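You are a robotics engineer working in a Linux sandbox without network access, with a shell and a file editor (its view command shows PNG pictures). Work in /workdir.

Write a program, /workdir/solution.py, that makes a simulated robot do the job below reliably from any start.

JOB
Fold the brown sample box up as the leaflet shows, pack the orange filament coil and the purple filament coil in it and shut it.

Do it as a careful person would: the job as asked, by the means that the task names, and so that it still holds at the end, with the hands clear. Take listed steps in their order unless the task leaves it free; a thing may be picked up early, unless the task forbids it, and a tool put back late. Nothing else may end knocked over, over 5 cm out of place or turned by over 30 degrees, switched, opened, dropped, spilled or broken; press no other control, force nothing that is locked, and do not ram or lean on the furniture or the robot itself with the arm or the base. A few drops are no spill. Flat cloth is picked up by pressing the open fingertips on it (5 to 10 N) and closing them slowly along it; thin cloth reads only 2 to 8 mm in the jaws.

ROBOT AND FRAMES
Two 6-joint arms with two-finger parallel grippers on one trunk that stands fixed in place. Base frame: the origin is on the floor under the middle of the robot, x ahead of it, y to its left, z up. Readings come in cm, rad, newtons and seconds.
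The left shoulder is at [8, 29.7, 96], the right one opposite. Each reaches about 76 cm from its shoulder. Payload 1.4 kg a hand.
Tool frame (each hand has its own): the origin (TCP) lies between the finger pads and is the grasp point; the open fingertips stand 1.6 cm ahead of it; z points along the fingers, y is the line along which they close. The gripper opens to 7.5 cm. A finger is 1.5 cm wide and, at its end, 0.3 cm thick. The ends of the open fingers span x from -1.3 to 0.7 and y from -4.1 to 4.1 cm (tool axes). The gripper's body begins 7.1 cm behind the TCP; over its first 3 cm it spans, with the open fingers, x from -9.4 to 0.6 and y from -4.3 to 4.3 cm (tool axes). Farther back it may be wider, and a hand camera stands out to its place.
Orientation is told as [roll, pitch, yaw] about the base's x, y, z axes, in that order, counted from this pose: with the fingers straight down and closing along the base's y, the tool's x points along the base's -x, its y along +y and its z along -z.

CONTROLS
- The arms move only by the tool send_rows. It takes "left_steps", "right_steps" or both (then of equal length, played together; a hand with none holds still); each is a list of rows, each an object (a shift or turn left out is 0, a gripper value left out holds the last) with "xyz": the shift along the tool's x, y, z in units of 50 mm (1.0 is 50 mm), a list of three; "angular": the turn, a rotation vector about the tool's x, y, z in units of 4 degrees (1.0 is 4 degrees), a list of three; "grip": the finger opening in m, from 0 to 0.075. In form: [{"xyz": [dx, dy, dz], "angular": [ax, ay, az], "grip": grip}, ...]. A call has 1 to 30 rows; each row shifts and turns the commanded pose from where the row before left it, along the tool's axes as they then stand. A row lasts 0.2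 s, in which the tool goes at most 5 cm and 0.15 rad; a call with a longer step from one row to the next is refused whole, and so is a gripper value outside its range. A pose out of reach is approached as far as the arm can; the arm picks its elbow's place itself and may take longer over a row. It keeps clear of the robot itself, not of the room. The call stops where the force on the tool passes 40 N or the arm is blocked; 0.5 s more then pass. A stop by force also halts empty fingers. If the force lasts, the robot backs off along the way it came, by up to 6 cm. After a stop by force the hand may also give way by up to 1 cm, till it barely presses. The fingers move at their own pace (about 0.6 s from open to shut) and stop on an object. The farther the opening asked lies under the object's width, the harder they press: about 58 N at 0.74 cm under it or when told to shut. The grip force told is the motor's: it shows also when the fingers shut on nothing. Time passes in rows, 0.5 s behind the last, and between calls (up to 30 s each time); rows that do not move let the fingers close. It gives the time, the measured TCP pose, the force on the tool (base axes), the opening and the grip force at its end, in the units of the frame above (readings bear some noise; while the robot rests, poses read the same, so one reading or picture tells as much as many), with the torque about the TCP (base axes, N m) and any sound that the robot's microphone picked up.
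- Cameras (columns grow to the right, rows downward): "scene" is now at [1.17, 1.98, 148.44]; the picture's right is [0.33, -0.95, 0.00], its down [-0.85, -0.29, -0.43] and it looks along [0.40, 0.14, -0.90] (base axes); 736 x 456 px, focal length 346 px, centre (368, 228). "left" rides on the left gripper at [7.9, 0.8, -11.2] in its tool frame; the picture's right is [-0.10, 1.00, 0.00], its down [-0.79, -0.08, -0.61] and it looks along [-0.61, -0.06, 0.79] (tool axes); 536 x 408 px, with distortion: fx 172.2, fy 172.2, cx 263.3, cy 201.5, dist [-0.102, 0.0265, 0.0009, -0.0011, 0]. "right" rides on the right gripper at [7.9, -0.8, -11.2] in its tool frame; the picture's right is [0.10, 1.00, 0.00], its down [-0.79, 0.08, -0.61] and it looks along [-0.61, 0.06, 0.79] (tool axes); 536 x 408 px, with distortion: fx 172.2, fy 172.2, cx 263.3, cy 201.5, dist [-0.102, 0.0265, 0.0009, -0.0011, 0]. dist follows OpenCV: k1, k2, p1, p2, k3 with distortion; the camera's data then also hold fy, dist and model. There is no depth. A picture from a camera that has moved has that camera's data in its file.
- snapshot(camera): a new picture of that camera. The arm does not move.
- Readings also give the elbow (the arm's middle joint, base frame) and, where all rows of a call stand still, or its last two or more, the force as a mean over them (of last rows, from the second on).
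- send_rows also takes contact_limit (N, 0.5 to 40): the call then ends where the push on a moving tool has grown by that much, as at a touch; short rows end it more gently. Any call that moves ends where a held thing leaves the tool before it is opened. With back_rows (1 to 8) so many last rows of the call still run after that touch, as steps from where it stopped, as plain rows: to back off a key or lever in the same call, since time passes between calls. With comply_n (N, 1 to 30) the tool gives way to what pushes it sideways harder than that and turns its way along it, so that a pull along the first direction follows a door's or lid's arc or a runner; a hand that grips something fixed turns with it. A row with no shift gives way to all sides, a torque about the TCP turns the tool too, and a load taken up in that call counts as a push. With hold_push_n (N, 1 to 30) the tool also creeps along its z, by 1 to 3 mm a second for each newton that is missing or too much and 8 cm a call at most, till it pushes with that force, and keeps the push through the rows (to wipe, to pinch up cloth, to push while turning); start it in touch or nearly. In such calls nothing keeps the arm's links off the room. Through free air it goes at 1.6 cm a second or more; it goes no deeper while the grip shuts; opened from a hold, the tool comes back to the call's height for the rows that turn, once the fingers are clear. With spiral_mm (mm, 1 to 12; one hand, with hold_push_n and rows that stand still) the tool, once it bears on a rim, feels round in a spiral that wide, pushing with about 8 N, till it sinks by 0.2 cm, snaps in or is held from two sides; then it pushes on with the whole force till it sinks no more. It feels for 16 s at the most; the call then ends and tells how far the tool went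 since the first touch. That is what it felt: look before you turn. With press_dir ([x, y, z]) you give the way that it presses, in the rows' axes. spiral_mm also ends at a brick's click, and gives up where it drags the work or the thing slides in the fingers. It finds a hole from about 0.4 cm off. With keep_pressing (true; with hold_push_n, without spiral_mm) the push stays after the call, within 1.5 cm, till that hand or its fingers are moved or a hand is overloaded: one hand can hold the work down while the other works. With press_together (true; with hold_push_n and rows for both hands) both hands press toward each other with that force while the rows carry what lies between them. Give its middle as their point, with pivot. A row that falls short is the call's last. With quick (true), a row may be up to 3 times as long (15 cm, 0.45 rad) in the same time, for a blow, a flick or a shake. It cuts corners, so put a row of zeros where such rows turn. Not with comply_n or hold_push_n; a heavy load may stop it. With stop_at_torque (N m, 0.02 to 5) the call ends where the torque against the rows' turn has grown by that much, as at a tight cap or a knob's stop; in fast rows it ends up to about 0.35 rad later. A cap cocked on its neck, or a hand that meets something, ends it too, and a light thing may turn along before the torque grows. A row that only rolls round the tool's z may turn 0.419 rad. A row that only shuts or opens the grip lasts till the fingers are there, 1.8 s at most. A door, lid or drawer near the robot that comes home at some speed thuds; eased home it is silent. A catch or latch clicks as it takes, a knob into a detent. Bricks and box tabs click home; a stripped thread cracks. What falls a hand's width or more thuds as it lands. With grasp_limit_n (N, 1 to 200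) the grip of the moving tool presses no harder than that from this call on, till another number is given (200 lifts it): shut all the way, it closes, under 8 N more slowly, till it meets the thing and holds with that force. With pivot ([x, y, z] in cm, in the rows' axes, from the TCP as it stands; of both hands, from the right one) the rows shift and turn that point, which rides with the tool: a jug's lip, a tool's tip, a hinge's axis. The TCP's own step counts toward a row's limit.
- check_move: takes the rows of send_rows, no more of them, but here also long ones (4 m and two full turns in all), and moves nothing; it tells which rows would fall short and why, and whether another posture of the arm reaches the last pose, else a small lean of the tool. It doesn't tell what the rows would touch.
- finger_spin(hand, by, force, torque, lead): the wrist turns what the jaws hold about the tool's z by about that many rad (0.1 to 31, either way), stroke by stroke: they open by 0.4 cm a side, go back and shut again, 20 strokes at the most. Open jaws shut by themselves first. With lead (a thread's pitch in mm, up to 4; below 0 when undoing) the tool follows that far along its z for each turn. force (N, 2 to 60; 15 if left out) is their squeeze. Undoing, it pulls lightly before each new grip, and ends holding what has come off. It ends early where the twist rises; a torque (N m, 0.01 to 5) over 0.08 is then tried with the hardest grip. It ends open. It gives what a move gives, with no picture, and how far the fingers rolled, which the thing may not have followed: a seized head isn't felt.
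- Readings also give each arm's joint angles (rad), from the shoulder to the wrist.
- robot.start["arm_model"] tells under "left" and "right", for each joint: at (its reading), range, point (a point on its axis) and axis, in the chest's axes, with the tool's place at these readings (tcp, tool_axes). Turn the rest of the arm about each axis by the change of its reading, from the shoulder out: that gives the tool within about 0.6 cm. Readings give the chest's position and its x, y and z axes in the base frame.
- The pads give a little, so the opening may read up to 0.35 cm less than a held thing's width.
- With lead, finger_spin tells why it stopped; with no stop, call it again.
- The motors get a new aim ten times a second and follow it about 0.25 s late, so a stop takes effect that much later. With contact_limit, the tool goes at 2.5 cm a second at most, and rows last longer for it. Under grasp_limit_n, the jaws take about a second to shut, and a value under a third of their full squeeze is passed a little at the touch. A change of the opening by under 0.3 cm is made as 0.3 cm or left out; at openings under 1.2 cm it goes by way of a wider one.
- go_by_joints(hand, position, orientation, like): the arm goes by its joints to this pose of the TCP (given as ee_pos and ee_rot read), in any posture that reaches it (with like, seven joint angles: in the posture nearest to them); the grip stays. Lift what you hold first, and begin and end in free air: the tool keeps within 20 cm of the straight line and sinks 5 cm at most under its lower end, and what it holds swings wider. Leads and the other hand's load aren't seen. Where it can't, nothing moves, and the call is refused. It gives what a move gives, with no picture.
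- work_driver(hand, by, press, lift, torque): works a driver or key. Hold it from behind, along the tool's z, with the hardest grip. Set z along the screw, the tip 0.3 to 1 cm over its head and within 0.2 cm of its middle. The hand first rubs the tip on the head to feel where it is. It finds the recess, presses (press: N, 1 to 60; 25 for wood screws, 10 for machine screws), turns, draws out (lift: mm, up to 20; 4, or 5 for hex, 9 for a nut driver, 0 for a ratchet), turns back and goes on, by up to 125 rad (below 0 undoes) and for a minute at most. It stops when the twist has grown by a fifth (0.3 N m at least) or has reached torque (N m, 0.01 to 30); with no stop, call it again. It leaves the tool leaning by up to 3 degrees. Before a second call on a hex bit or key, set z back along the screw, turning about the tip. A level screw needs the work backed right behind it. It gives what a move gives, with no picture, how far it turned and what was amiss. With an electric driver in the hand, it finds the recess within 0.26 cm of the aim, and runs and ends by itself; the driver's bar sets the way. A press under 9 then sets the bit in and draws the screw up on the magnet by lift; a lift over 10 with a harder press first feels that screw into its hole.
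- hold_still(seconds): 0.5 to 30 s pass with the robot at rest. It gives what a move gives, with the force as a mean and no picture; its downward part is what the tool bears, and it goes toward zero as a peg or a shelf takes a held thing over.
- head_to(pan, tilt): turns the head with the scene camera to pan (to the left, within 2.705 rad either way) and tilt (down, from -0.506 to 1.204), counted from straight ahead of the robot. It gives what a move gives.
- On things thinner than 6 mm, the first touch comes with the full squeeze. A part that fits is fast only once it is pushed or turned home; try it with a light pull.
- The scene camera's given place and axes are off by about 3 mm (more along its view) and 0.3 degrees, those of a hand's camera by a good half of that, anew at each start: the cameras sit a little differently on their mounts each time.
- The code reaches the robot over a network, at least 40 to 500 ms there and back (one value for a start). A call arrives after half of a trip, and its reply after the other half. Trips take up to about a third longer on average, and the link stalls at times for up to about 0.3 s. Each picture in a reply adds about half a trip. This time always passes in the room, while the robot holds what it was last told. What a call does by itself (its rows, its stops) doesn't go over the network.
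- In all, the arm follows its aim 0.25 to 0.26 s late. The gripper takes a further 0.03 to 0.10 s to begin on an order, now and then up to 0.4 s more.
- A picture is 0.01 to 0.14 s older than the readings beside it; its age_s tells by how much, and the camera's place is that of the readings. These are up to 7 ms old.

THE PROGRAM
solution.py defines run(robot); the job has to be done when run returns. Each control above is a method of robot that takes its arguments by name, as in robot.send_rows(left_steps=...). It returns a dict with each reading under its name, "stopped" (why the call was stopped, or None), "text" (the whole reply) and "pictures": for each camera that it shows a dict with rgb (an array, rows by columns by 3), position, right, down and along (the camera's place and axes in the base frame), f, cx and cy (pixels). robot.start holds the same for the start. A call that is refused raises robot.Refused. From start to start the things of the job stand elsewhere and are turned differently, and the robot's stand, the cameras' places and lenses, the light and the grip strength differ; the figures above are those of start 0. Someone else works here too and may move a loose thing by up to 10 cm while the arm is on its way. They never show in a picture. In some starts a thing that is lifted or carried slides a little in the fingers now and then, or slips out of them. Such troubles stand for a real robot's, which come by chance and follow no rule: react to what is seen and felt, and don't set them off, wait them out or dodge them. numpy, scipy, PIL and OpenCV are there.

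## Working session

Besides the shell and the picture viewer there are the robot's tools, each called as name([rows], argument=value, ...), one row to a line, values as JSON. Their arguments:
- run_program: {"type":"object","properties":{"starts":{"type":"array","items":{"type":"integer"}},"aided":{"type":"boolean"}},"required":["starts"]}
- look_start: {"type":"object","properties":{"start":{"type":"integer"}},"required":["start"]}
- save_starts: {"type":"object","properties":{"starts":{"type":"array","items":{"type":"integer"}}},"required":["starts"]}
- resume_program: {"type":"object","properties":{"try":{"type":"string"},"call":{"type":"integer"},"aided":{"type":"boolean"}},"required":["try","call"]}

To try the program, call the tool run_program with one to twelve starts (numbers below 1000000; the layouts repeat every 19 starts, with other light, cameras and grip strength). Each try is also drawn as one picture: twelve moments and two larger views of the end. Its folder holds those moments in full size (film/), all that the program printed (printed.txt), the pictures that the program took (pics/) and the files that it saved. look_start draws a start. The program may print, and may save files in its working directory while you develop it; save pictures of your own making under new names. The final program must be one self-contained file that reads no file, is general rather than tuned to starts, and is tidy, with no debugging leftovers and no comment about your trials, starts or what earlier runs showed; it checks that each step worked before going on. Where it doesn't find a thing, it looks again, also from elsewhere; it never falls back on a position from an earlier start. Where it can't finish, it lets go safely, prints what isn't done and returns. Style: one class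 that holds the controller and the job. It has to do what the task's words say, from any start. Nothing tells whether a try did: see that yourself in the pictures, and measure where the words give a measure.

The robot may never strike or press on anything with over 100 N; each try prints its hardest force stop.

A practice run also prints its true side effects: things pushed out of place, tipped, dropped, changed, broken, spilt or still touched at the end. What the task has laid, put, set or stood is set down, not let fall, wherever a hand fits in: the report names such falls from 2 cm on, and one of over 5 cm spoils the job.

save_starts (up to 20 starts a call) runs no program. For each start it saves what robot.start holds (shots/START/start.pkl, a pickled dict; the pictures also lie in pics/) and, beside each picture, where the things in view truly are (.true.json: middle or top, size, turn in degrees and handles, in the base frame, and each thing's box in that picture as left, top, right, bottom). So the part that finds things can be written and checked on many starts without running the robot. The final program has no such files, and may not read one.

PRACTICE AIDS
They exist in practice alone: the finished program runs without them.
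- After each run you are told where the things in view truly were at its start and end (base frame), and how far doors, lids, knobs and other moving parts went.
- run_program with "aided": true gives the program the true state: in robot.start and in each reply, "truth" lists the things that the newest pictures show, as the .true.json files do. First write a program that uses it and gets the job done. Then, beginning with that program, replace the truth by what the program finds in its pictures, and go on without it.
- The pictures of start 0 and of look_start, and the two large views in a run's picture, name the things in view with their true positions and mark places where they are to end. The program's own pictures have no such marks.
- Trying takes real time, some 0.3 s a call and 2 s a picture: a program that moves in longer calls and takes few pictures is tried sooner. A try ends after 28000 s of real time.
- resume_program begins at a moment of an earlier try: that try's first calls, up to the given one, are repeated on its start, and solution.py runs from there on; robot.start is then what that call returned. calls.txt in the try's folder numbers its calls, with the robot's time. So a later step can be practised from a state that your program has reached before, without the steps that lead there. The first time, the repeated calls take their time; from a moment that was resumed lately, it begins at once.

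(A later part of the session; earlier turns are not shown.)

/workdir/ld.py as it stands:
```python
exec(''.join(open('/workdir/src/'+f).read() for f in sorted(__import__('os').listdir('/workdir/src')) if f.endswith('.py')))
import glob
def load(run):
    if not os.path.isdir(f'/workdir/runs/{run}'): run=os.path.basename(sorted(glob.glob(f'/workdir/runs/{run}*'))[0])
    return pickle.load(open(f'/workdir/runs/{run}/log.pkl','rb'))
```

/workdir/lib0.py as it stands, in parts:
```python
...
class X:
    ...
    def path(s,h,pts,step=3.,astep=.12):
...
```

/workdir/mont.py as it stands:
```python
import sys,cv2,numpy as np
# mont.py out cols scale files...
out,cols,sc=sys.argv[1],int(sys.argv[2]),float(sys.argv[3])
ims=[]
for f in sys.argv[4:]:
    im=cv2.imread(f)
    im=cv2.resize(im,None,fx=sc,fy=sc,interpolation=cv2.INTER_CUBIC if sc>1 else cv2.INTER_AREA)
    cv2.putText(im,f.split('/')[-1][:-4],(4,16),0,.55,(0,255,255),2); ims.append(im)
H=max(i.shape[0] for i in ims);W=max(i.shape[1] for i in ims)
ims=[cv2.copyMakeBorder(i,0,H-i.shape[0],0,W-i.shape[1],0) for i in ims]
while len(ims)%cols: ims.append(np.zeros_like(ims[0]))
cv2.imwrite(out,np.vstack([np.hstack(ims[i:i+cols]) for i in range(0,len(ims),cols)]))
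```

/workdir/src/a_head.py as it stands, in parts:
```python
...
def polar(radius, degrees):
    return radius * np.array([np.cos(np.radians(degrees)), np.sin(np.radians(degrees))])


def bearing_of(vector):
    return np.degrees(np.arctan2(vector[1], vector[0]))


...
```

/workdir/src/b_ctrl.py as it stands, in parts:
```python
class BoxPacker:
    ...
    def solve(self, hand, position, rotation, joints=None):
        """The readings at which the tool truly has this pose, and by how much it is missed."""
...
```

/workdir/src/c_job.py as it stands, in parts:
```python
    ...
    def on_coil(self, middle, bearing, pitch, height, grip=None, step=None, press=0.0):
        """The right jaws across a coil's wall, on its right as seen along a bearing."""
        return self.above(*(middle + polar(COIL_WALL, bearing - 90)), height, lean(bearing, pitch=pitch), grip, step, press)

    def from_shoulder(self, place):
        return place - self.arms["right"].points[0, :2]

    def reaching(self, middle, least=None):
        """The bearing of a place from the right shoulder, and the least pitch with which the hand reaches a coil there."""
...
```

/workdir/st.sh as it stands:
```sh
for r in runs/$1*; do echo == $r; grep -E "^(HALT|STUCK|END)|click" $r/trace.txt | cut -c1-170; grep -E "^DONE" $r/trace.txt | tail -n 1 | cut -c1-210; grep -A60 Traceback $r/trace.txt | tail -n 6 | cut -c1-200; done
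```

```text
truly, at the start (base frame, cm): brown sample box middle [35.8, 12.9, 74.1], turned 29.0 degrees; orange filament coil middle [28.7, -25.7, 74.8], turned 85.0 degrees; brown sample box inside top [35.7, 13.0, 74.3], turned 29.0 degrees; purple filament coil middle [45.7, -22.1, 74.8], turned 159.0 degrees; brown sample box right lid wing middle [33.3, 36.6, 74.1], turned to 0.0 degrees (shut 90.0, open 0.0); brown sample box lid flap middle [20.3, 40.5, 74.1], turned to 0.0 degrees (shut 90.0, open 0.0); brown sample box lid middle [25.2, 31.7, 74.1], turned to -0.0 degrees (shut 90.0, open 0.0); brown sample box right back ear middle [39.7, 27.4, 74.1], turned to 0.0 degrees (shut 90.0, open 0.0); brown sample box back wall middle [30.4, 22.5, 74.1], turned to -0.0 degrees (shut 90.0, open 0.0); brown sample box left lid wing middle [16.8, 27.4, 74.1], turned to 0.0 degrees (shut 90.0, open 0.0); third computer middle [16.5, 76.0, 82.6], turned 150.0 degrees; brown sample box right side middle [45.0, 18.0, 74.1], turned to -0.0 degrees (shut 90.0, open 0.0); leaflet middle [65.9, 26.2, 87.3], turned -86.0 degrees; brown sample box left back ear middle [21.3, 17.1, 74.1], turned to 0.0 degrees (shut 90.0, open 0.0)
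truly, at the end (base frame, cm): brown sample box middle [38.0, 6.3, 74.1], turned -1.0 degrees; orange filament coil middle [38.8, 6.6, 75.1], turned 64.0 degrees; brown sample box inside top [38.0, 6.5, 74.3], turned -1.0 degrees; purple filament coil middle [38.3, 6.9, 76.8], turned 138.0 degrees; third computer middle [16.5, 76.0, 82.6], turned 150.0 degrees; brown sample box left back ear middle [33.4, 14.0, 77.1], turned to 95.0 degrees (shut 90.0, open 0.0); brown sample box back wall middle [38.2, 14.6, 77.1], turned to 88.5 degrees (shut 90.0, open 0.0); brown sample box right back ear middle [42.9, 13.8, 77.1], turned to 95.2 degrees (shut 90.0, open 0.0); brown sample box wall top middle [37.9, -1.5, 80.0], turned to 87.0 degrees (shut 90.0, open 0.0); brown sample box left lid wing middle [30.8, 6.8, 77.4], turned to 89.6 degrees (shut 90.0, open 0.0); brown sample box lid middle [38.1, 7.0, 79.7], turned to 93.6 degrees (shut 90.0, open 0.0); brown sample box left side middle [30.4, 6.5, 77.1], turned to 89.8 degrees (shut 90.0, open 0.0); brown sample box front wall middle [37.9, -1.8, 77.1], turned to 89.5 degrees (shut 90.0, open 0.0); brown sample box inner wall middle [37.9, -1.1, 77.1], turned to 92.2 degrees (shut 90.0, open 0.0); brown sample box lid flap middle [37.9, -0.7, 76.9], turned to 86.3 degrees (shut 90.0, open 0.0)
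truly, parts that move: brown sample box right lid wing turns from 90 (shut) to 0 (open) degrees: 0 at the start, 0 to 163.1 on the way, 92.5 at the end; brown sample box lid flap turns from 90 (shut) to 0 (open) degrees: 0 at the start, 0 to 127.8 on the way, 86.3 at the end; brown sample box lid turns from 90 (shut) to 0 (open) degrees: -0 at the start, -3.3 to 93.6 on the way, 93.6 at the end; brown sample box right back ear turns from 90 (shut) to 0 (open) degrees: 0 at the start, -12.2 to 172 on the way, 95.2 at the end; brown sample box back wall turns from 90 (shut) to 0 (open) degrees: -0 at the start, -1.1 to 90.7 on the way, 88.5 at the end; brown sample box left lid wing turns from 90 (shut) to 0 (open) degrees: 0 at the start, 0 to 158.1 on the way, 89.6 at the end; brown sample box right side turns from 90 (shut) to 0 (open) degrees: -0 at the start, -0 to 140.7 on the way, 89.8 at the end; brown sample box left back ear turns from 90 (shut) to 0 (open) degrees: 0 at the start, -23.9 to 172.1 on the way, 95 at the end

start 615: the program ran to its end; ended at 791 s after 386 calls; force stops 0; side effects: none; picture: runs/070_start615/film.png
truly, at the start (base frame, cm): brown sample box middle [38.2, 7.5, 74.1], turned 36.0 degrees; orange filament coil middle [26.4, -18.3, 74.8], turned 144.0 degrees; brown sample box inside top [38.1, 7.6, 74.3], turned 36.0 degrees; purple filament coil middle [54.0, -19.8, 74.8], turned 66.0 degrees; brown sample box right lid wing middle [33.0, 30.8, 74.1], turned to 0.0 degrees (shut 90.0, open 0.0); brown sample box left front ear middle [36.0, -7.4, 74.1], turned to -0.0 degrees (shut 90.0, open 0.0); brown sample box lid flap middle [19.6, 33.2, 74.1], turned to 0.0 degrees (shut 90.0, open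 0.0); brown sample box inner wall middle [48.5, -6.7, 74.1], turned to -0.0 degrees (shut 90.0, open 0.0); brown sample box wall top middle [46.6, -4.1, 74.1], turned to -0.0 degrees (shut 90.0, open 0.0); brown sample box lid middle [25.5, 25.0, 74.1], turned to -0.0 degrees (shut 90.0, open 0.0); brown sample box left side middle [29.6, 1.3, 74.1], turned to -0.0 degrees (shut 90.0, open 0.0); brown sample box front wall middle [44.7, -1.5, 74.1], turned to -0.0 degrees (shut 90.0, open 0.0); brown sample box right back ear middle [40.4, 22.4, 74.1], turned to 0.0 degrees (shut 90.0, open 0.0); third computer middle [16.5, 76.0, 82.6], turned 150.0 degrees; leaflet middle [64.8, 28.8, 87.3], turned -88.0 degrees; brown sample box back wall middle [31.7, 16.5, 74.1], turned to -0.0 degrees (shut 90.0, open 0.0)
truly, at the end (base frame, cm): brown sample box middle [38.7, 6.0, 74.1], turned 0.0 degrees; orange filament coil middle [39.2, 6.2, 75.1], turned 107.0 degrees; brown sample box inside top [38.7, 6.2, 74.3], turned 0.0 degrees; purple filament coil middle [38.5, 6.4, 76.8], turned 53.0 degrees; third computer middle [16.5, 76.0, 82.6], turned 150.0 degrees; brown sample box left back ear middle [34.0, 13.7, 77.1], turned to 92.3 degrees (shut 90.0, open 0.0); brown sample box back wall middle [38.8, 14.3, 77.1], turned to 88.2 degrees (shut 90.0, open 0.0); brown sample box right back ear middle [43.5, 13.7, 77.1], turned to 91.2 degrees (shut 90.0, open 0.0); brown sample box wall top middle [38.6, -1.8, 80.0], turned to 87.8 degrees (shut 90.0, open 0.0); leaflet middle [64.8, 28.8, 87.3], turned -88.0 degrees; brown sample box front wall middle [38.6, -2.2, 77.1], turned to 89.5 degrees (shut 90.0, open 0.0); brown sample box left lid wing middle [31.4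, 6.5, 77.4], turned to 88.3 degrees (shut 90.0, open 0.0); brown sample box inner wall middle [38.6, -1.5, 77.1], turned to 91.5 degrees (shut 90.0, open 0.0); brown sample box lid middle [38.7, 6.7, 79.7], turned to 93.8 degrees (shut 90.0, open 0.0); brown sample box left side middle [31.0, 6.1, 77.1], turned to 89.8 degrees (shut 90.0, open 0.0); brown sample box lid flap middle [38.7, -1.0, 77.0], turned to 86.0 degrees (shut 90.0, open 0.0)
truly, parts that move: brown sample box right lid wing turns from 90 (shut) to 0 (open) degrees: 0 at the start, 0 to 161.4 on the way, 90.9 at the end; brown sample box left front ear turns from 90 (shut) to 0 (open) degrees: -0 at the start, -18.3 to 150.9 on the way, 89.6 at the end; brown sample box lid flap turns from 90 (shut) to 0 (open) degrees: 0 at the start, 0 to 124.2 on the way, 86 at the end; brown sample box inner wall turns from 90 (shut) to 0 (open) degrees: -0 at the start, -0 to 126.4 on the way, 91.5 at the end; brown sample box wall top turns from 90 (shut) to 0 (open) degrees: -0 at the start, -1.6 to 91.5 on the way, 87.8 at the end; brown sample box lid turns from 90 (shut) to 0 (open) degrees: -0 at the start, -1.2 to 93.8 on the way, 93.8 at the end; brown sample box left side turns from 90 (shut) to 0 (open) degrees: -0 at the start, -0 to 143.2 on the way, 89.8 at the end; brown sample box front wall turns from 90 (shut) to 0 (open) degrees: -0 at the start, -1.5 to 90.5 on the way, 89.5 at the end

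start 627: the program ran to its end; ended at 862 s after 410 calls; force stops 2, the hardest at 40 N; side effects: none; picture: runs/070_start627/film.png
truly, at the start (base frame, cm): brown sample box middle [36.8, 16.1, 74.1], turned -25.0 degrees; orange filament coil middle [33.5, -9.5, 75.0], turned 175.0 degrees; brown sample box inside top [36.8, 16.3, 74.3], turned -25.0 degrees; purple filament coil middle [61.1, -3.7, 74.8], turned 91.0 degrees; brown sample box back wall middle [41.4, 26.2, 74.1], turned to 0.0 degrees (shut 90.0, open 0.0); brown sample box left back ear middle [31.7, 30.3, 74.2], turned to 0.0 degrees (shut 90.0, open 0.0); brown sample box inner wall middle [29.5, 0.2, 74.1], turned to -0.0 degrees (shut 90.0, open 0.0); brown sample box left side middle [27.2, 20.5, 74.2], turned to -0.0 degrees (shut 90.0, open 0.0); brown sample box wall top middle [30.8, 3.1, 74.2], turned to -0.0 degrees (shut 90.0, open 0.0); brown sample box lid middle [45.8, 35.8, 74.1], turned to 0.0 degrees (shut 90.0, open 0.0); brown sample box left lid wing middle [37.3, 40.0, 74.1], turned to 0.0 degrees (shut 90.0, open 0.0); brown sample box right front ear middle [41.9, 1.9, 74.1], turned to -0.0 degrees (shut 90.0, open 0.0); brown sample box front wall middle [32.1, 6.0, 74.2], turned to -0.0 degrees (shut 90.0, open 0.0); brown sample box right back ear middle [50.8, 21.5, 74.2], turned to 0.0 degrees (shut 90.0, open 0.0); brown sample box right side middle [46.4, 11.7, 74.1], turned to 0.0 degrees (shut 90.0, open 0.0); brown sample box right lid wing middle [54.5, 32.1, 74.1], turned to 0.0 degrees (shut 90.0, open 0.0)
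truly, at the end (base frame, cm): brown sample box middle [38.5, 5.2, 74.1], turned 0.0 degrees; orange filament coil middle [38.7, 5.4, 75.1], turned 147.0 degrees; brown sample box inside top [38.5, 5.4, 74.3], turned 0.0 degrees; purple filament coil middle [37.9, 5.9, 76.8], turned 72.0 degrees; brown sample box left back ear middle [33.8, 12.7, 77.0], turned to 96.2 degrees (shut 90.0, open 0.0); brown sample box back wall middle [38.5, 13.4, 77.1], turned to 88.7 degrees (shut 90.0, open 0.0); brown sample box right back ear middle [43.3, 12.6, 77.1], turned to 97.1 degrees (shut 90.0, open 0.0); brown sample box wall top middle [38.5, -2.7, 80.0], turned to 87.4 degrees (shut 90.0, open 0.0); brown sample box front wall middle [38.5, -3.0, 77.1], turned to 89.5 degrees (shut 90.0, open 0.0); brown sample box inner wall middle [38.5, -2.3, 77.1], turned to 91.9 degrees (shut 90.0, open 0.0); brown sample box left lid wing middle [31.2, 5.6, 77.4], turned to 88.3 degrees (shut 90.0, open 0.0); brown sample box lid flap middle [38.5, -1.9, 77.0], turned to 86.7 degrees (shut 90.0, open 0.0); brown sample box lid middle [38.5, 5.8, 79.7], turned to 93.3 degrees (shut 90.0, open 0.0); brown sample box left side middle [30.9, 5.2, 77.1], turned to 90.3 degrees (shut 90.0, open 0.0)
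truly, parts that move: brown sample box back wall turns from 90 (shut) to 0 (open) degrees: 0 at the start, -1.5 to 90.7 on the way, 88.7 at the end; brown sample box left back ear turns from 90 (shut) to 0 (open) degrees: 0 at the start, -12.9 to 172 on the way, 96.2 at the end; brown sample box inner wall turns from 90 (shut) to 0 (open) degrees: -0 at the start, -0 to 132 on the way, 91.9 at the end; brown sample box left side turns from 90 (shut) to 0 (open) degrees: -0 at the start, -0 to 141 on the way, 90.3 at the end; brown sample box wall top turns from 90 (shut) to 0 (open) degrees: -0 at the start, -0.5 to 91.7 on the way, 87.4 at the end; brown sample box lid turns from 90 (shut) to 0 (open) degrees: 0 at the start, -8 to 93.3 on the way, 93.3 at the end; brown sample box left lid wing turns from 90 (shut) to 0 (open) degrees: 0 at the start, 0 to 154.3 on the way, 88.3 at the end; brown sample box right front ear turns from 90 (shut) to 0 (open) degrees: -0 at the start, -12.2 to 147.6 on the way, 89.6 at the end

start 655: the program ran to its end; ended at 848 s after 412 calls; force stops 2, the hardest at 40 N; side effects: none; picture: runs/070_start655/film.png
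truly, at the start (base frame, cm): brown sample box middle [40.8, 36.9, 74.2], turned 37.0 degrees; orange filament coil middle [41.7, -9.3, 74.8], turned 141.0 degrees; brown sample box inside top [40.7, 37.0, 74.3], turned 37.0 degrees; purple filament coil middle [61.4, -6.6, 74.8], turned 174.0 degrees; brown sample box left side middle [32.4, 30.5, 74.2], turned to -0.0 degrees (shut 90.0, open 0.0); brown sample box left front ear middle [38.9, 22.0, 74.2], turned to 0.0 degrees (shut 90.0, open 0.0); brown sample box left back ear middle [25.9, 39.1, 74.2], turned to -0.0 degrees (shut 90.0, open 0.0); brown sample box front wall middle [47.5, 28.1, 74.2], turned to 0.0 degrees (shut 90.0, open 0.0); brown sample box wall top middle [49.5, 25.5, 74.2], turned to -0.0 degrees (shut 90.0, open 0.0); brown sample box inner wall middle [51.4, 23.0, 74.2], turned to -0.0 degrees (shut 90.0, open 0.0); brown sample box back wall middle [34.1, 45.7, 74.2], turned to -0.1 degrees (shut 90.0, open 0.0); brown sample box right side middle [49.3, 43.3, 74.2], turned to -0.0 degrees (shut 90.0, open 0.0); brown sample box right front ear middle [55.7, 34.7, 74.2], turned to 0.0 degrees (shut 90.0, open 0.0); brown sample box left lid wing middle [20.0, 48.7, 74.2], turned to -0.0 degrees (shut 90.0, open 0.0); brown sample box right back ear middle [42.7, 51.9, 74.2], turned to -0.0 degrees (shut 90.0, open 0.0); brown sample box lid middle [27.8, 54.1, 74.2], turned to 0.0 degrees (shut 90.0, open 0.0)
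truly, at the end (base frame, cm): brown sample box middle [38.2, 5.4, 74.1], turned 0.0 degrees; brown sample box inside top [38.2, 5.6, 74.3], turned 0.0 degrees; purple filament coil middle [38.4, 5.8, 76.8], turned 148.0 degrees; brown sample box left back ear middle [33.6, 13.1, 77.0], turned to 93.5 degrees (shut 90.0, open 0.0); brown sample box back wall middle [38.3, 13.6, 77.1], turned to 88.3 degrees (shut 90.0, open 0.0); brown sample box right back ear middle [43.0, 13.0, 77.1], turned to 93.3 degrees (shut 90.0, open 0.0); brown sample box wall top middle [38.2, -2.4, 80.0], turned to 87.3 degrees (shut 90.0, open 0.0); brown sample box front wall middle [38.2, -2.8, 77.1], turned to 89.5 degrees (shut 90.0, open 0.0); brown sample box left lid wing middle [31.0, 5.9, 77.5], turned to 90.0 degrees (shut 90.0, open 0.0); brown sample box lid middle [38.2, 6.1, 79.7], turned to 93.4 degrees (shut 90.0, open 0.0); brown sample box inner wall middle [38.2, -2.1, 77.1], turned to 92.0 degrees (shut 90.0, open 0.0); brown sample box left side middle [30.6, 5.5, 77.1], turned to 90.2 degrees (shut 90.0, open 0.0); brown sample box lid flap middle [38.2, -1.6, 77.1], turned to 86.5 degrees (shut 90.0, open 0.0)
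truly, parts that move: brown sample box left side turns from 90 (shut) to 0 (open) degrees: -0 at the start, -0 to 143.8 on the way, 90.2 at the end; brown sample box left front ear turns from 90 (shut) to 0 (open) degrees: 0 at the start, -20 to 150.6 on the way, 89.6 at the end; brown sample box left back ear turns from 90 (shut) to 0 (open) degrees: -0 at the start, -20 to 172 on the way, 93.5 at the end; brown sample box front wall turns from 90 (shut) to 0 (open) degrees: 0 at the start, -0.9 to 90.5 on the way, 89.5 at the end; brown sample box wall top turns from 90 (shut) to 0 (open) degrees: -0 at the start, -0.5 to 92 on the way, 87.3 at the end; brown sample box inner wall turns from 90 (shut) to 0 (open) degrees: -0 at the start, -0 to 124.4 on the way, 92 at the end; brown sample box back wall turns from 90 (shut) to 0 (open) degrees: -0.1 at the start, -1.3 to 90.6 on the way, 88.3 at the end; brown sample box right side turns from 90 (shut) to 0 (open) degrees: -0 at the start, -0 to 142.2 on the way, 89.7 at the end

start 669: the program ran to its end; ended at 902 s after 410 calls; force stops 1, the hardest at 40 N; side effects: none; picture: runs/070_start669/film.png
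truly, at the start (base frame, cm): brown sample box middle [32.1, 28.1, 74.2], turned 2.0 degrees; orange filament coil middle [31.8, 0.7, 74.8], turned -17.0 degrees; brown sample box inside top [32.1, 28.3, 74.3], turned 2.0 degrees; purple filament coil middle [57.7, 0.9, 74.8], turned 177.0 degrees; brown sample box front wall middle [32.6, 17.1, 74.2], turned to 0.0 degrees (shut 90.0, open 0.0); brown sample box left side middle [21.5, 27.7, 74.2], turned to -0.0 degrees (shut 90.0, open 0.0); brown sample box wall top middle [32.7, 13.8, 74.2], turned to -0.0 degrees (shut 90.0, open 0.0); brown sample box left front ear middle [22.0, 16.9, 74.2], turned to 0.0 degrees (shut 90.0, open 0.0); brown sample box right side middle [42.6, 28.6, 74.2], turned to -0.0 degrees (shut 90.0, open 0.0); brown sample box back wall middle [31.6, 39.2, 74.2], turned to -0.1 degrees (shut 90.0, open 0.0); brown sample box right front ear middle [43.1, 17.8, 74.2], turned to 0.0 degrees (shut 90.0, open 0.0); brown sample box inner wall middle [32.8, 10.6, 74.2], turned to -0.0 degrees (shut 90.0, open 0.0); brown sample box left back ear middle [21.1, 38.4, 74.2], turned to -0.0 degrees (shut 90.0, open 0.0); brown sample box right back ear middle [42.2, 39.3, 74.2], turned to -0.0 degrees (shut 90.0, open 0.0); brown sample box lid middle [31.1, 49.7, 74.2], turned to 0.0 degrees (shut 90.0, open 0.0); brown sample box left lid wing middle [21.7, 49.7, 74.2], turned to -0.0 degrees (shut 90.0, open 0.0)
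truly, at the end (base frame, cm): brown sample box middle [38.2, 5.6, 74.1], turned 1.0 degrees; orange filament coil middle [38.3, 5.7, 75.1], turned -67.0 degrees; brown sample box inside top [38.2, 5.7, 74.3], turned 1.0 degrees; purple filament coil middle [37.9, 6.1, 76.8], turned 150.0 degrees; leaflet middle [61.7, 41.8, 87.3], turned -84.0 degrees; brown sample box left back ear middle [33.3, 12.8, 77.0], turned to 98.9 degrees (shut 90.0, open 0.0); brown sample box back wall middle [38.0, 13.8, 77.1], turned to 88.9 degrees (shut 90.0, open 0.0); brown sample box right back ear middle [42.7, 13.1, 77.1], turned to 97.8 degrees (shut 90.0, open 0.0); brown sample box wall top middle [38.4, -2.3, 80.0], turned to 87.0 degrees (shut 90.0, open 0.0); brown sample box front wall middle [38.4, -2.6, 77.1], turned to 89.5 degrees (shut 90.0, open 0.0); brown sample box inner wall middle [38.4, -1.9, 77.1], turned to 92.3 degrees (shut 90.0, open 0.0); brown sample box left lid wing middle [30.9, 5.8, 77.4], turned to 88.9 degrees (shut 90.0, open 0.0); brown sample box lid middle [38.2, 6.2, 79.6], turned to 93.4 degrees (shut 90.0, open 0.0); brown sample box lid flap middle [38.3, -1.5, 76.9], turned to 86.6 degrees (shut 90.0, open 0.0); brown sample box left side middle [30.6, 5.4, 77.1], turned to 90.4 degrees (shut 90.0, open 0.0)
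truly, parts that move: brown sample box front wall turns from 90 (shut) to 0 (open) degrees: 0 at the start, -2.3 to 91.2 on the way, 89.5 at the end; brown sample box left side turns from 90 (shut) to 0 (open) degrees: -0 at the start, -0 to 144.7 on the way, 90.4 at the end; brown sample box wall top turns from 90 (shut) to 0 (open) degrees: -0 at the start, -0.9 to 91.8 on the way, 87 at the end; brown sample box left front ear turns from 90 (shut) to 0 (open) degrees: 0 at the start, -22.3 to 150.1 on the way, 89.6 at the end; brown sample box right side turns from 90 (shut) to 0 (open) degrees: -0 at the start, -0 to 142.3 on the way, 89.9 at the end; brown sample box back wall turns from 90 (shut) to 0 (open) degrees: -0.1 at the start, -1.3 to 90.7 on the way, 88.9 at the end; brown sample box right front ear turns from 90 (shut) to 0 (open) degrees: 0 at the start, -15.9 to 148.1 on the way, 89.6 at the end; brown sample box inner wall turns from 90 (shut) to 0 (open) degrees: -0 at the start, -0 to 131.2 on the way, 92.3 at the end

start 694: the program ran to its end; ended at 852 s after 398 calls; force stops 0; side effects: none; picture: runs/070_start694/film.png
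truly, at the start (base frame, cm): brown sample box middle [49.6, 18.7, 74.1], turned -15.0 degrees; orange filament coil middle [48.8, -14.6, 74.8], turned 166.0 degrees; brown sample box inside top [49.6, 18.9, 74.3], turned -15.0 degrees; purple filament coil middle [68.4, -9.7, 74.8], turned -39.0 degrees; brown sample box left lid wing middle [46.2, 42.4, 74.1], turned to 0.0 degrees (shut 90.0, open 0.0); third computer middle [26.5, 81.0, 82.6], turned 150.0 degrees; brown sample box left back ear middle [42.2, 31.9, 74.1], turned to 0.0 degrees (shut 90.0, open 0.0); brown sample box lid flap middle [57.8, 49.3, 74.1], turned to 0.0 degrees (shut 90.0, open 0.0); brown sample box lid middle [55.2, 39.6, 74.1], turned to 0.0 degrees (shut 90.0, open 0.0); brown sample box back wall middle [52.5, 29.4, 74.1], turned to -0.0 degrees (shut 90.0, open 0.0); brown sample box left side middle [39.4, 21.5, 74.1], turned to -0.0 degrees (shut 90.0, open 0.0); brown sample box right lid wing middle [64.4, 37.5, 74.1], turned to 0.0 degrees (shut 90.0, open 0.0)
truly, at the end (base frame, cm): brown sample box middle [39.0, 6.0, 74.1], turned 0.0 degrees; orange filament coil middle [39.0, 6.1, 75.1], turned 134.0 degrees; brown sample box inside top [39.0, 6.2, 74.3], turned 0.0 degrees; purple filament coil middle [39.1, 6.2, 76.8], turned -46.0 degrees; third computer middle [26.5, 81.0, 82.6], turned 150.0 degrees; brown sample box left back ear middle [34.3, 13.5, 77.1], turned to 96.2 degrees (shut 90.0, open 0.0); brown sample box back wall middle [39.0, 14.2, 77.1], turned to 88.8 degrees (shut 90.0, open 0.0); brown sample box right back ear middle [43.7, 13.4, 77.0], turned to 98.3 degrees (shut 90.0, open 0.0); brown sample box wall top middle [39.0, -1.8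, 80.0], turned to 87.5 degrees (shut 90.0, open 0.0); brown sample box front wall middle [39.0, -2.2, 77.1], turned to 89.5 degrees (shut 90.0, open 0.0); brown sample box left lid wing middle [31.9, 6.4, 77.4], turned to 91.0 degrees (shut 90.0, open 0.0); brown sample box lid middle [39.0, 6.6, 79.6], turned to 93.5 degrees (shut 90.0, open 0.0); brown sample box inner wall middle [39.0, -1.5, 77.1], turned to 91.7 degrees (shut 90.0, open 0.0); brown sample box left side middle [31.4, 6.0, 77.1], turned to 89.9 degrees (shut 90.0, open 0.0); brown sample box lid flap middle [39.0, -1.1, 76.9], turned to 86.5 degrees (shut 90.0, open 0.0)
truly, parts that move: brown sample box left lid wing turns from 90 (shut) to 0 (open) degrees: 0 at the start, 0 to 161 on the way, 91 at the end; brown sample box left back ear turns from 90 (shut) to 0 (open) degrees: 0 at the start, -18.3 to 172 on the way, 96.2 at the end; brown sample box lid flap turns from 90 (shut) to 0 (open) degrees: 0 at the start, 0 to 124.7 on the way, 86.5 at the end; brown sample box lid turns from 90 (shut) to 0 (open) degrees: 0 at the start, -10.2 to 93.5 on the way, 93.5 at the end; brown sample box back wall turns from 90 (shut) to 0 (open) degrees: -0 at the start, -1.3 to 90.7 on the way, 88.8 at the end; brown sample box left side turns from 90 (shut) to 0 (open) degrees: -0 at the start, -0 to 143.2 on the way, 89.9 at the end; brown sample box right lid wing turns from 90 (shut) to 0 (open) degrees: 0 at the start, 0 to 156.4 on the way, 88.4 at the end; brown sample box left front ear turns from 90 (shut) to 0 (open) degrees: -0 at the start, -18.3 to 151 on the way, 89.6 at the end
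```

```bash
cd /workdir && sh st.sh 070
```

```text
== runs/070_start489
   TEXT heard: click, click
   TEXT heard: click, click, thud, thud
HALT 407 pack_coil swing : stopped in row 14 (right hand): the arm was blocked; the commanded pos
STUCK 414 the box cannot be found
END 415 945.4
DONE 392 t=896 the orange coil is not in the bo | front=90 top=87 inner=93 back=32 flap=66 Sn=90 Wn=91 EnF=90? EnB=101 Sf=90 Wf=100 EfF=90? EfB=100 | box(40.8,5.7,-2.5)
== runs/070_start502
   TEXT heard: click, click
HALT 284 crease review look : the box is not where it was
END 381 896.2
DONE 378 t=888 the lid does not stay shut | front=90 top=88 inner=91 back=89 lid=93 flap=87 Sn=90 Wn=94 EnF=90? EnB=100 Sf=90 Wf=93 EfF=90? EfB=100 | box(38.8,5.6,-0.9)
== runs/070_start526
   TEXT heard: click, click
END 431 885.2
DONE 428 t=878 the lid does not stay shut | front=90 top=87 inner=92 back=89 lid=93 flap=87 Sn=90 Wn=90 EnF=90? EnB=99 Sf=90 Wf=89 EfF=90? EfB=94 | box(42.8,5.4,0)
== runs/070_start547
   TEXT heard: click, click
END 397 980.9
DONE 394 t=972 the lid does not stay shut | front=90 top=86 inner=93 back=89 lid=93 flap=87 Sn=90 Wn=88 EnF=90? EnB=100 Sf=91 Wf=93 EfF=90? EfB=101 | box(44.1,5.7,0)
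== runs/070_start568
   TEXT heard: click, click
END 381 892.9
DONE 378 t=885 the lid does not stay shut | front=90 top=87 inner=92 back=88 lid=94 flap=86 Sn=90 Wn=89 EnF=90? EnB=94 Sf=90 Wf=90 EfF=90? EfB=94 | box(38.2,6.0,0.4)
== runs/070_start572
   TEXT heard: click, click
HALT 335 pack_coil : stopped in row 4 (right hand): the force on the tool passed its limit 
END 381 857.6
DONE 378 t=850 the lid does not stay shut | front=90 top=87 inner=92 back=89 lid=94 flap=86 Sn=90 Wn=90 EnF=90? EnB=97 Sf=90 Wf=88 EfF=90? EfB=98 | box(38.8,5.9,1.5)
== runs/070_start590
   TEXT heard: click, click
END 402 908.6
DONE 399 t=901 the lid does not stay shut | front=90 top=87 inner=92 back=88 lid=94 flap=86 Sn=90 Wn=90 EnF=90? EnB=95 Sf=90 Wf=92 EfF=90? EfB=95 | box(38.0,6.3,-1.1)
== runs/070_start615
   TEXT heard: click, click
END 386 790.6
DONE 383 t=784 the lid does not stay shut | front=90 top=88 inner=92 back=88 lid=94 flap=86 Sn=90 Wn=88 EnF=90? EnB=92 Sf=90 Wf=91 EfF=90? EfB=91 | box(38.7,6.0,-0.5)
== runs/070_start627
HALT 179 fold_last_ear twist_ear look : the box is not where it was
   TEXT heard: click, click
END 410 862.1
DONE 407 t=855 the lid does not stay shut | front=90 top=87 inner=92 back=89 lid=93 flap=87 Sn=90 Wn=88 EnF=90? EnB=96 Sf=90 Wf=92 EfF=90? EfB=97 | box(38.5,5.2,0)
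== runs/070_start655
   TEXT heard: click, click
HALT 289 crease review look : the box is not where it was
END 412 847.6
DONE 409 t=840 the lid does not stay shut | front=90 top=87 inner=92 back=88 lid=93 flap=86 Sn=90 Wn=90 EnF=90? EnB=94 Sf=90 Wf=93 EfF=90? EfB=93 | box(38.2,5.4,-0.5)
== runs/070_start669
HALT 179 fold_last_ear twist_ear look : the box is not where it was
   TEXT heard: click, click
END 410 901.7
DONE 407 t=894 the lid does not stay shut | front=90 top=87 inner=92 back=89 lid=93 flap=87 Sn=90 Wn=89 EnF=90? EnB=99 Sf=90 Wf=93 EfF=90? EfB=98 | box(38.2,5.6,1.3)
== runs/070_start694
   TEXT heard: click, click
END 398 851.5
DONE 395 t=844 the lid does not stay shut | front=90 top=88 inner=92 back=89 lid=94 flap=86 Sn=90 Wn=91 EnF=90? EnB=96 Sf=91 Wf=88 EfF=90? EfB=98 | box(39.0,6.0,0)
```

```bash
cd /workdir && python3 tr.py 070_start489 376 415 | cut -c1-300; echo; python3 tr.py 070_start572 326 345 | cut -c1-260
```

```text
#376 R(1.0,-25.0,13.9) d(-0.7,-0.2,-0.7) F(0,0,-3) g0.0
#377 see r 0.77 err(-0.1,0.5,1.4) flap:71/66
DONE 377 the back wall does not come up |
#378 R(1.1,-25.0,15.6) d(-0.3,-0.1,-0.3) F(0,2,-3) g0.0
#379 R(-13.4,-46.4,20.0) d(-0.3,0,0.1) F(4,-1,2) g0.0
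#380 coil orange (51.0,-22.0) true ([50.9, -22.5, 74.8], 0)
#380 coil purple (65.4,-21.1) true ([65.2, -22.1, 74.8], 0)
#381 R(11.2,-32.8,9.0) d(0,0,-0.3) F(-9,-1,-2) g5.5
#383 R(11.2,-32.8,0.3) d(0.3,0.1,0.2) F(1,-1,3) g5.5
#384 R(11.2,-32.8,0.3) d(0.4,0.1,0.1) F(-1,0,4) g1.6
#385 R(11.2,-32.8,2.5) d(-1.0,-0.1,-1.1) F(-1,-1,-3) g1.6
#385 coil orange (51.0,-22.0) true ([49.4, -22.9, 75.9], 4)
#386 R(11.2,-32.8,10.0) d(-0.1,-0.1,-0.6) F(0,1,-3) g1.6
#387 R(0,-4.1,10.0) d(-0.7,-0.4,-0.1) F(-7,-8,0) g1.5
#388 see r 0.72 err(0.0,0.5,1.4) flap:71/66
#389 R(0,-4.1,8.0) d(-0.2,0,-0.3) F(1,1,2) g1.5
#390 R(0,-4.2,0.6) d(0.1,0.4,0.7) F(2,2,10) g1.5
#391 R(0,-4.2,10.0) d(-0.4,-0.3,-0.7) F(-1,-1,-3) g2.7
#392 see r 0.72 err(0.1,0.7,2.1) flap:71/66
#392 coil orange (40.8,6.8) true ([40.5, 6.0, 75.1], 0)
DONE 392 the orange coil is not in the bo |
#393 R(22.5,-32.4,8.9) d(0.2,-0.4,0.2) F(-12,-2,-0) g5.5
#395 R(25.0,-32.5,0.3) d(0.4,-0.1,0.6) F(1,0,2) g5.5
#396 R(25.0,-32.5,0.3) d(0.5,0,0.4) F(-1,0,4) g1.5
#397 R(25.0,-32.5,2.5) d(-0.6,-0.2,-1.4) F(3,-1,-5) g1.5
#397 coil purple (65.1,-21.7) true ([62.9, -22.7, 75.1], 3)
#398 R(25.0,-32.5,10.0) d(-0.5,-0.2,-3.2) F(7,1,-2) g1.5
TEXT heard: click, click, thud, thud
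TEXT stopped in row 14 (right hand): the arm was blocked; CMD=MEAS
#400 R(-0.5,-4.4,8.5) d(0,0,0) F(-3,-3,-2) g1.5  box(27.3,18.2,-117.0) tilt90
#402 R(24.9,-32.6,9.9) d(-1.4,-0.4,-1.5) F(3,0,0) g1.5  box(28.8,19.8,-102.0) tilt90
#403 R(25.0,-32.5,0.3) d(-0.5,-0.4,0.4) F(-12,-1,7) g1.5  box(28.8,19.8,-102.0) tilt90
#404 R(25.0,-32.5,10.0) d(-0.8,-0.4,-2.8) F(-2,-1,-2) g2.7  box(28.8,19.8,-102.0) tilt90
#405 R(24.8,-32.5,15.6) d(0.1,-0.4,-0.1) F(2,0,-2) g7.5 MISS 0.7  box(28.8,19.8,-102.0) tilt90
#406 R(-13.4,-46.6,20.0) d(-0.6,0.4,-0.2) F(4,1,2) g7.5  box(28.8,19.8,-102.0) tilt90
#407 coil purple (63.6,-22.0) true ([63.5, -22.9, 74.8], 0)
HALT 407 pack_coil swing : stopped in row 14 (right hand): the arm was blocked; the commanded pos
#409 L(-14.2,39.4,20.0) d(0.1,0.1,0) F(3,2,2) g0.0 R(-13.6,-46.5,20.0) d(-1.1,0.5,-0.8) F(1,0,-3) g7.5  box(28.8,19.8,-102.0) tilt90
#410 see s 0.44 err(12.1,-13.4,101.6) flap:71/66  box(28.8,19.8,-102.0) tilt90
#412 see s 0.42 err(12.1,-13.4,101.6) flap:71/66  box(28.8,19.8,-102.0) tilt90
#414 see s 0.41 err(12.1,-13.4,101.6) flap:71/66  box(28.8,19.8,-102.0) tilt90
STUCK 414 the box cannot be found
#415 L(-14.2,39.5,20.0) d(0.1,0.2,0) F(3,1,0) g0.0 R(-13.6,-46.5,20.0) d(-1.0,0.4,-0.7) F(3,1,-0) g7.5  box(28.8,19.8,-102.0) tilt90
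END 415 945.4

#327 R(27.0,-28.6,10.0) d(-0.8,-0.3,-1.6) F(-30,-4,-8) g1.6
TEXT stopped in row 2 (right hand): the force on the tool passed its limit at 40 N (the readings are from after the stop); CMD=MEAS
#328 R(25.1,-29.1,6.3) d(0,0,0) F(11,2,0) g1.6
#329 R(27.2,-28.6,0.3) d(-0.2,-0.1,0.1) F(-12,-2,0) g1.6
#330 R(27.1,-28.6,10.0) d(-0.3,0,-0.1) F(0,-1,-3) g2.7
TEXT stopped in row 5 (right hand): the force on the tool passed its limit at 40 N (the readings are from after the stop); CMD=MEAS
#331 R(24.9,-29.0,8.7) d(0,0,0) F(11,2,0) g7.5 MISS 0.7
#332 R(24.6,-29.0,15.4) d(-1.6,-0.2,-1.3) F(-33,-4,-15) g7.5 MISS 0.7
#334 R(-12.2,-46.4,20.0) d(0.2,0,0.1) F(2,0,2) g7.5
#335 coil purple (64.8,-17.5) true ([64.6, -17.4, 74.8], 0)
HALT 335 pack_coil : stopped in row 4 (right hand): the force on the tool passed its limit
#337 L(-11.7,39.5,20.0) d(0.2,0.1,0.2) F(3,2,2) g0.0 R(-12.3,-46.3,20.0) d(0.4,-0.2,0.1) F(2,0,1) g7.5
#338 see s 0.77 err(0.4,0.1,0.7)
#339 R(24.3,-29.2,9.0) d(0.3,0.1,-0.3) F(-12,-1,-1) g5.5
#341 R(26.1,-29.5,0.3) d(0.4,0.1,0.4) F(-1,1,2) g5.5
#342 R(26.1,-29.5,0.3) d(0.5,0.1,0.3) F(-1,0,4) g1.5
#343 R(26.1,-29.5,2.5) d(-0.7,0,-0.6) F(-4,0,-2) g1.5
#343 coil purple (64.8,-18.1) true ([63.4, -17.5, 75.8], 3)
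#344 R(26.1,-29.5,10.0) d(0.3,0,0.4) F(-12,-1,-2) g1.5
#345 R(0,-4.0,10.0) d(-0.2,0,-0.7) F(5,6,-1) g1.5
```

```bash
cd /workdir && cat > t7.py <<'E'
from ld import *
class R: start=pickle.load(open('/workdir/shots/14/start.pkl','rb'))
b=BoxPacker(R)
for c in [(65,-22),(68.4,-9.7),(61,-4),(58,1),(67,-19),(54,-20),(72,-10)]:
    c=np.array(c,float); be=bearing_of(b.from_shoulder(c)); print(c,'chosen',b.reaching(c)[1])
    for pitch in (15,25,31,37,42,47,52):
        o=[]
        for h,pull in((0.4,0),(7,0),(10,0),(12,0),(12,4),(12,7)):
            j,m=b.solve('right',*b.on_coil(c-polar(pull,be),be,pitch,h)[:2]); o.append(f'{j[2]:.2f}'+('!' if m>.1 else ' '))
        print('   ',pitch,*o)
E
python3 t7.py; python3 - <<'E'
import sys; sys.path.insert(0,'/workdir')
from ld import *
for run,ns in (('070_start489',(397,398,399,400)),('070_start572',(326,327,328,344))):
  for e in load(run):
    if e['n'] in ns and 'right_joint angles' in e['reply']: print(run,e['n'],e['call'],e['reply']['right_joint angles'],e['aim']['right'],e['reply']['right_ee_pos'],e['sent']['right'][0])
E
```

```text
[ 65. -22.] chosen 31.0
    15 0.42! 0.42! 0.42! 0.42! 0.42! 0.57 
    25 0.55  0.42! 0.42! 0.42! 0.85  1.14 
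    31 0.95  0.86  0.77  0.68  1.13  1.36 
    37 1.19  1.13  1.08  1.03  1.35  1.54 
    42 1.35  1.31  1.26  1.22  1.50  1.68 
    47 1.48  1.45  1.42  1.39  1.64  1.80 
    52 1.59  1.58  1.55  1.53  1.76  1.91 
[68.4 -9.7] chosen 42.0
    15 0.42! 0.42! 0.42! 0.42! 0.42! 0.42!
    25 0.42! 0.42! 0.42! 0.42! 0.42! 0.42!
    31 0.42! 0.42! 0.42! 0.42! 0.42! 0.82 
    37 0.42! 0.42! 0.42! 0.42! 0.79  1.11 
    42 0.75  0.67  0.57  0.45  1.05  1.30 
    47 0.99  0.95  0.90  0.85  1.24  1.45 
    52 1.15  1.14  1.10  1.07  1.39  1.58 
[61. -4.] chosen 31.0
    15 0.42! 0.42! 0.42! 0.42! 0.42! 0.42!
    25 0.42! 0.42! 0.42! 0.42! 0.66  1.03 
    31 0.79  0.67  0.53  0.42  1.01  1.27 
    37 1.08  1.01  0.95  0.89  1.26  1.46 
    42 1.25  1.21  1.16  1.12  1.42  1.61 
    47 1.39  1.36  1.33  1.30  1.56  1.73 
    52 1.51  1.50  1.47  1.44  1.69  1.85 
[58.  1.] chosen 31.0
    15 0.42! 0.42! 0.42! 0.42! 0.42! 0.42!
    25 0.42! 0.42! 0.42! 0.42! 0.71  1.06 
    31 0.83  0.72  0.60  0.46  1.04  1.29 
    37 1.11  1.04  0.98  0.92  1.28  1.48 
    42 1.27  1.23  1.18  1.14  1.44  1.62 
    47 1.41  1.39  1.35  1.32  1.58  1.75 
    52 1.53  1.51  1.49  1.46  1.70  1.86 
[ 67. -19.] chosen 31.0
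    15 0.42! 0.42! 0.42! 0.42! 0.42! 0.42!
    25 0.42! 0.42! 0.42! 0.42! 0.42  0.91 
    31 0.59  0.42  0.42! 0.42! 0.89  1.18 
    37 0.96  0.89  0.81  0.74  1.17  1.39 
    42 1.16  1.11  1.06  1.01  1.34  1.54 
    47 1.31  1.28  1.24  1.21  1.49  1.67 
    52 1.43  1.42  1.39  1.36  1.62  1.79 
[ 54. -20.] chosen 15.0
    15 1.26  1.17  1.10  1.03  1.35  1.54 
    25 1.57  1.50  1.45  1.40  1.64  1.80 
    31 1.73  1.67  1.62  1.58  1.80  1.94 
    37 1.87  1.82  1.78  1.74  1.94  2.08 
    42 1.97  1.94  1.90  1.86  2.05  2.19 
    47 2.07  2.04  2.01  1.98  2.16  2.29 
    52 2.15  2.14  2.11  2.08  2.26  2.38 
[ 72. -10.] chosen 47.0
    15 0.42! 0.42! 0.42! 0.42! 0.42! 0.42!
    25 0.42! 0.42! 0.42! 0.42! 0.42! 0.42!
    31 0.42! 0.42! 0.42! 0.42! 0.42! 0.42!
    37 0.42! 0.42! 0.42! 0.42! 0.42! 0.74 
    42 0.42! 0.42! 0.42! 0.42! 0.61  1.01 
    47 0.42  0.42! 0.42! 0.42! 0.93  1.21 
    52 0.78  0.77  0.71  0.65  1.13  1.36 
070_start489 397 send_rows [0.042, 1.274, 0.0, 0.709, 0.731, 1.524, -0.086] [ 0.05  1.25  0.71  0.72  1.53 -0.08] [64.05, -27.15, 75.78] [ 64.72 -27.09  78.5 ]
070_start489 398 send_rows [0.042, 1.288, 0.0, 0.447, 0.993, 1.524, -0.086] [ 0.05  1.24  0.44  1.01  1.53 -0.08] [64.05, -27.14, 81.51] [ 63.96 -27.12  83.74]
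070_start489 399 go_by_joints [0.042, 1.285, 0.0, 0.471, 1.0, 1.524, -0.086] [ 0.05  1.24  0.44  1.01  1.53 -0.08] [63.41, -27.19, 80.91] [ 63.96 -27.12  83.74]
070_start489 400 send_rows [0.806, 0.665, 0.0, 1.529, 0.649, 1.96, 0.735] [0.81 0.66 1.48 0.69 1.96 0.74] [40.14, 0.43, 83.5] [40.94  1.22 85.6 ]
070_start572 326 go_by_joints [0.138, 1.243, 0.0, 0.511, 0.993, 1.538, -0.028] [ 0.14  1.22  0.51  0.99  1.54 -0.03] [62.74, -21.66, 82.13] [ 63.24 -21.55  83.65]
070_start572 327 send_rows [0.143, 1.183, 0.0, 0.55, 0.895, 1.548, -0.026] [ 0.14  1.22  0.42  0.96  1.54 -0.02] [64.89, -21.26, 84.81] [ 66.78 -20.66  88.56]
070_start572 328 send_rows [0.141, 1.22, 0.0, 0.545, 0.923, 1.546, -0.028] [ 0.14  1.3   0.64  0.68  1.54 -0.02] [63.91, -21.43, 82.65] [ 64.83 -21.01  74.1 ]
070_start572 344 send_rows [0.136, 1.216, 0.0, 0.408, 0.977, 1.548, -0.021] [ 0.13  1.21  0.43  0.97  1.54 -0.03] [65.48, -21.52, 86.88] [ 64.64 -21.87  85.68]
```

```bash
cd /workdir && python3 tr.py 070_start627 175 183 t| cut -c1-200; python3 tr.py 070_start669 175 183 t| cut -c1-200; echo; python3 tr.py 070_start502 274 290 t| cut -c1-200; echo; python3 tr.py 070_start655 279 295 t| cut -c1-200; python3 mont.py v/a.png 2 0.8 runs/070_start627/fit_179_right.jpg runs/070_start669/fit_179_right.jpg runs/070_start502/fit_284_left.jpg runs/070_start655/fit_289_left.jpg
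```

```text
#175 see l 0.78 err(-0.2,0.1,0.2)
#176 L(0,11.0,0.3) d(-0.2,0,0.1) F(1,1,9) g0.0
#177 L(0,11.0,0.3) d(-0.6,0.1,-0.1) F(1,0,20) g0.0
#178 R(8.5,-12.0,9.1) d(-0.3,0,0.3) F(-10,-4,-1) g3.5
#179 see r 0.52 err(-0.2,0.1,0.0)
HALT 179 fold_last_ear twist_ear look : the box is not where it was
#180 L(0,11.0,15.6) d(0,-0.2,0.1) F(0,0,-2) g0.0
#181 R(8.5,-12.0,15.5) d(0,-0.1,-1.3) F(-1,0,-3) g7.5
#182 L(-10.4,38.0,20.0) d(-0.3,-0.1,-0.1) F(1,-2,-2) g0.0 R(-11.1,-47.9,20.0) d(0.2,-0.2,0.2) F(3,0,1) g7.5
#183 see s 0.84 err(-0.1,0.2,-0.5)
#175 see l 0.80 err(0.3,-0.1,0.3)
#176 L(0,11.0,0.3) d(0,0.1,0.2) F(-3,1,9) g0.0
#177 L(0,11.0,0.3) d(-0.3,0.2,0) F(0,2,22) g0.0
#178 R(8.4,-12.0,9.1) d(-0.4,0,0.2) F(-7,-3,0) g3.5
#179 see r 0.52 err(0.3,-0.1,0.3)
HALT 179 fold_last_ear twist_ear look : the box is not where it was
#180 L(0,11.0,15.6) d(0,-0.2,0) F(0,1,-2) g0.0
#181 R(8.4,-12.0,15.5) d(-0.4,-0.3,-0.9) F(0,0,-3) g7.5
#182 L(-10.7,37.7,20.0) d(-0.1,-0.1,-0.1) F(0,0,-2) g0.0 R(-10.7,-48.2,20.0) d(0.2,0,0.1) F(2,-1,2) g7.5
#183 see s 0.88 err(-0.1,0.3,-0.1)

#274 L(-6.9,23.0,0.3) d(0.7,-0.1,-0.4) F(-6,-1,20) g4.2 Wn=73
#275 L(-6.3,23.0,5.5) d(-0.4,0.1,0) F(4,1,-1) g7.5 Wn=35 box(42.6,9.9,3.1)
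#276 see l 0.67 err(-0.8,0.2,-0.8) top:84/89 Wn:30/35
#277 L(-7.1,23.0,2.8) d(-0.8,-0.4,-0.4) F(-5,0,2) g0.2 Wn=87 box(42.1,9.3,2.9) tilt4
#278 L(-7.2,23.0,2.8) d(-0.3,-0.3,0) F(-4,0,2) g0.2 Wn=84 box(42.6,9.2,0) tilt6
#279 L(-5.4,23.0,2.0) d(1.4,-0.3,-1.1) F(-8,0,2) g0.2 Wn=126 box(44.9,9.1,-0.5)
#281 L(-3.7,23.0,6.3) d(0.1,0,0.1) F(-1,-1,-3) g7.5 Wn=72 box(41.0,9.5,1.1)
#282 see l 0.36 err(1.1,0.5,-1.1) top:84/89
#283 L(-7.4,23.0,7.4) d(-0.4,0,-0.1) F(0,-1,-3) g7.5
#284 see l 0.48 err(1.1,0.5,-1.1) top:84/89 Wn:83/72
HALT 284 crease review look : the box is not where it was
#285 L(-7.4,23.0,15.4) d(-0.1,-0.1,0) F(0,0,-2) g7.5
#286 R(-10.0,-35.0,15.4) d(-0.1,-0.1,0) F(1,0,-3) g0.0
#287 L(-15.3,35.9,20.0) d(-0.3,-0.2,0.5) F(1,2,0) g7.5 R(-15.3,-49.9,20.0) d(-0.2,0.1,0.2) F(5,-1,3) g0.0
#288 see s 0.86 err(-0.2,0.3,0.4) top:84/89
#289 L(-9.8,22.9,8.9) d(0.2,-0.1,-0.3) F(1,0,3) g7.5
#290 L(-6.2,23.0,6.8) d(-0.2,0,-0.4) F(1,0,2) g7.5

#279 see l 0.63 err(0.1,0.8,1.3)
#280 L(7.0,23.0,2.8) d(-0.8,-0.1,-1.1) F(6,0,-2) g0.2 Wf=84 box(36.1,9.8,0) tilt2
#281 L(7.2,23.0,2.8) d(-0.4,0,0) F(-5,0,2) g0.2  box(37.2,9.4,-1.1) tilt6
#282 L(5.3,23.0,2.1) d(-1.9,0,-1.5) F(-0,0,6) g0.2 Wf=125 box(35.1,9.3,-0.7)
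#284 L(3.7,23.0,6.3) d(-0.3,0.2,-0.3) F(0,1,-2) g7.5 Wf=70 box(38.8,8.8,-1.2)
#285 see l 0.69 err(0.1,0.9,1.0)
TEXT stopped in row 26 (left hand): the force on the tool passed its limit at 40 N (the readings are from after the stop); CMD=MEAS
#286 L(3.8,23.2,1.4) d(0,0,0) F(1,0,1) g2.9 Wf=132
#287 L(3.8,23.2,7.6) d(-0.5,0,-0.3) F(-1,0,-3) g7.5 Wf=75 box(37.8,8.4,5.6)
#289 see l 0.34 err(1.1,1.3,-5.8)
HALT 289 crease review look : the box is not where it was
#290 L(2.7,23.4,15.6) d(0.1,0,0.2) F(1,0,-3) g7.5
#291 R(-6.7,-34.7,15.4) d(-0.2,-0.2,-0.1) F(0,0,-3) g0.0
#293 L(-11.8,36.4,20.0) d(-0.3,-0.1,-0.1) F(-1,0,-2) g7.5 R(-11.9,-49.7,20.0) d(0.3,-0.1,0.2) F(4,0,3) g0.0
#294 see s 0.87 err(0.0,0.6,0.6)
#295 L(10.1,22.9,8.8) d(0.2,-0.4,-0.3) F(-6,0,-0) g7.5
```

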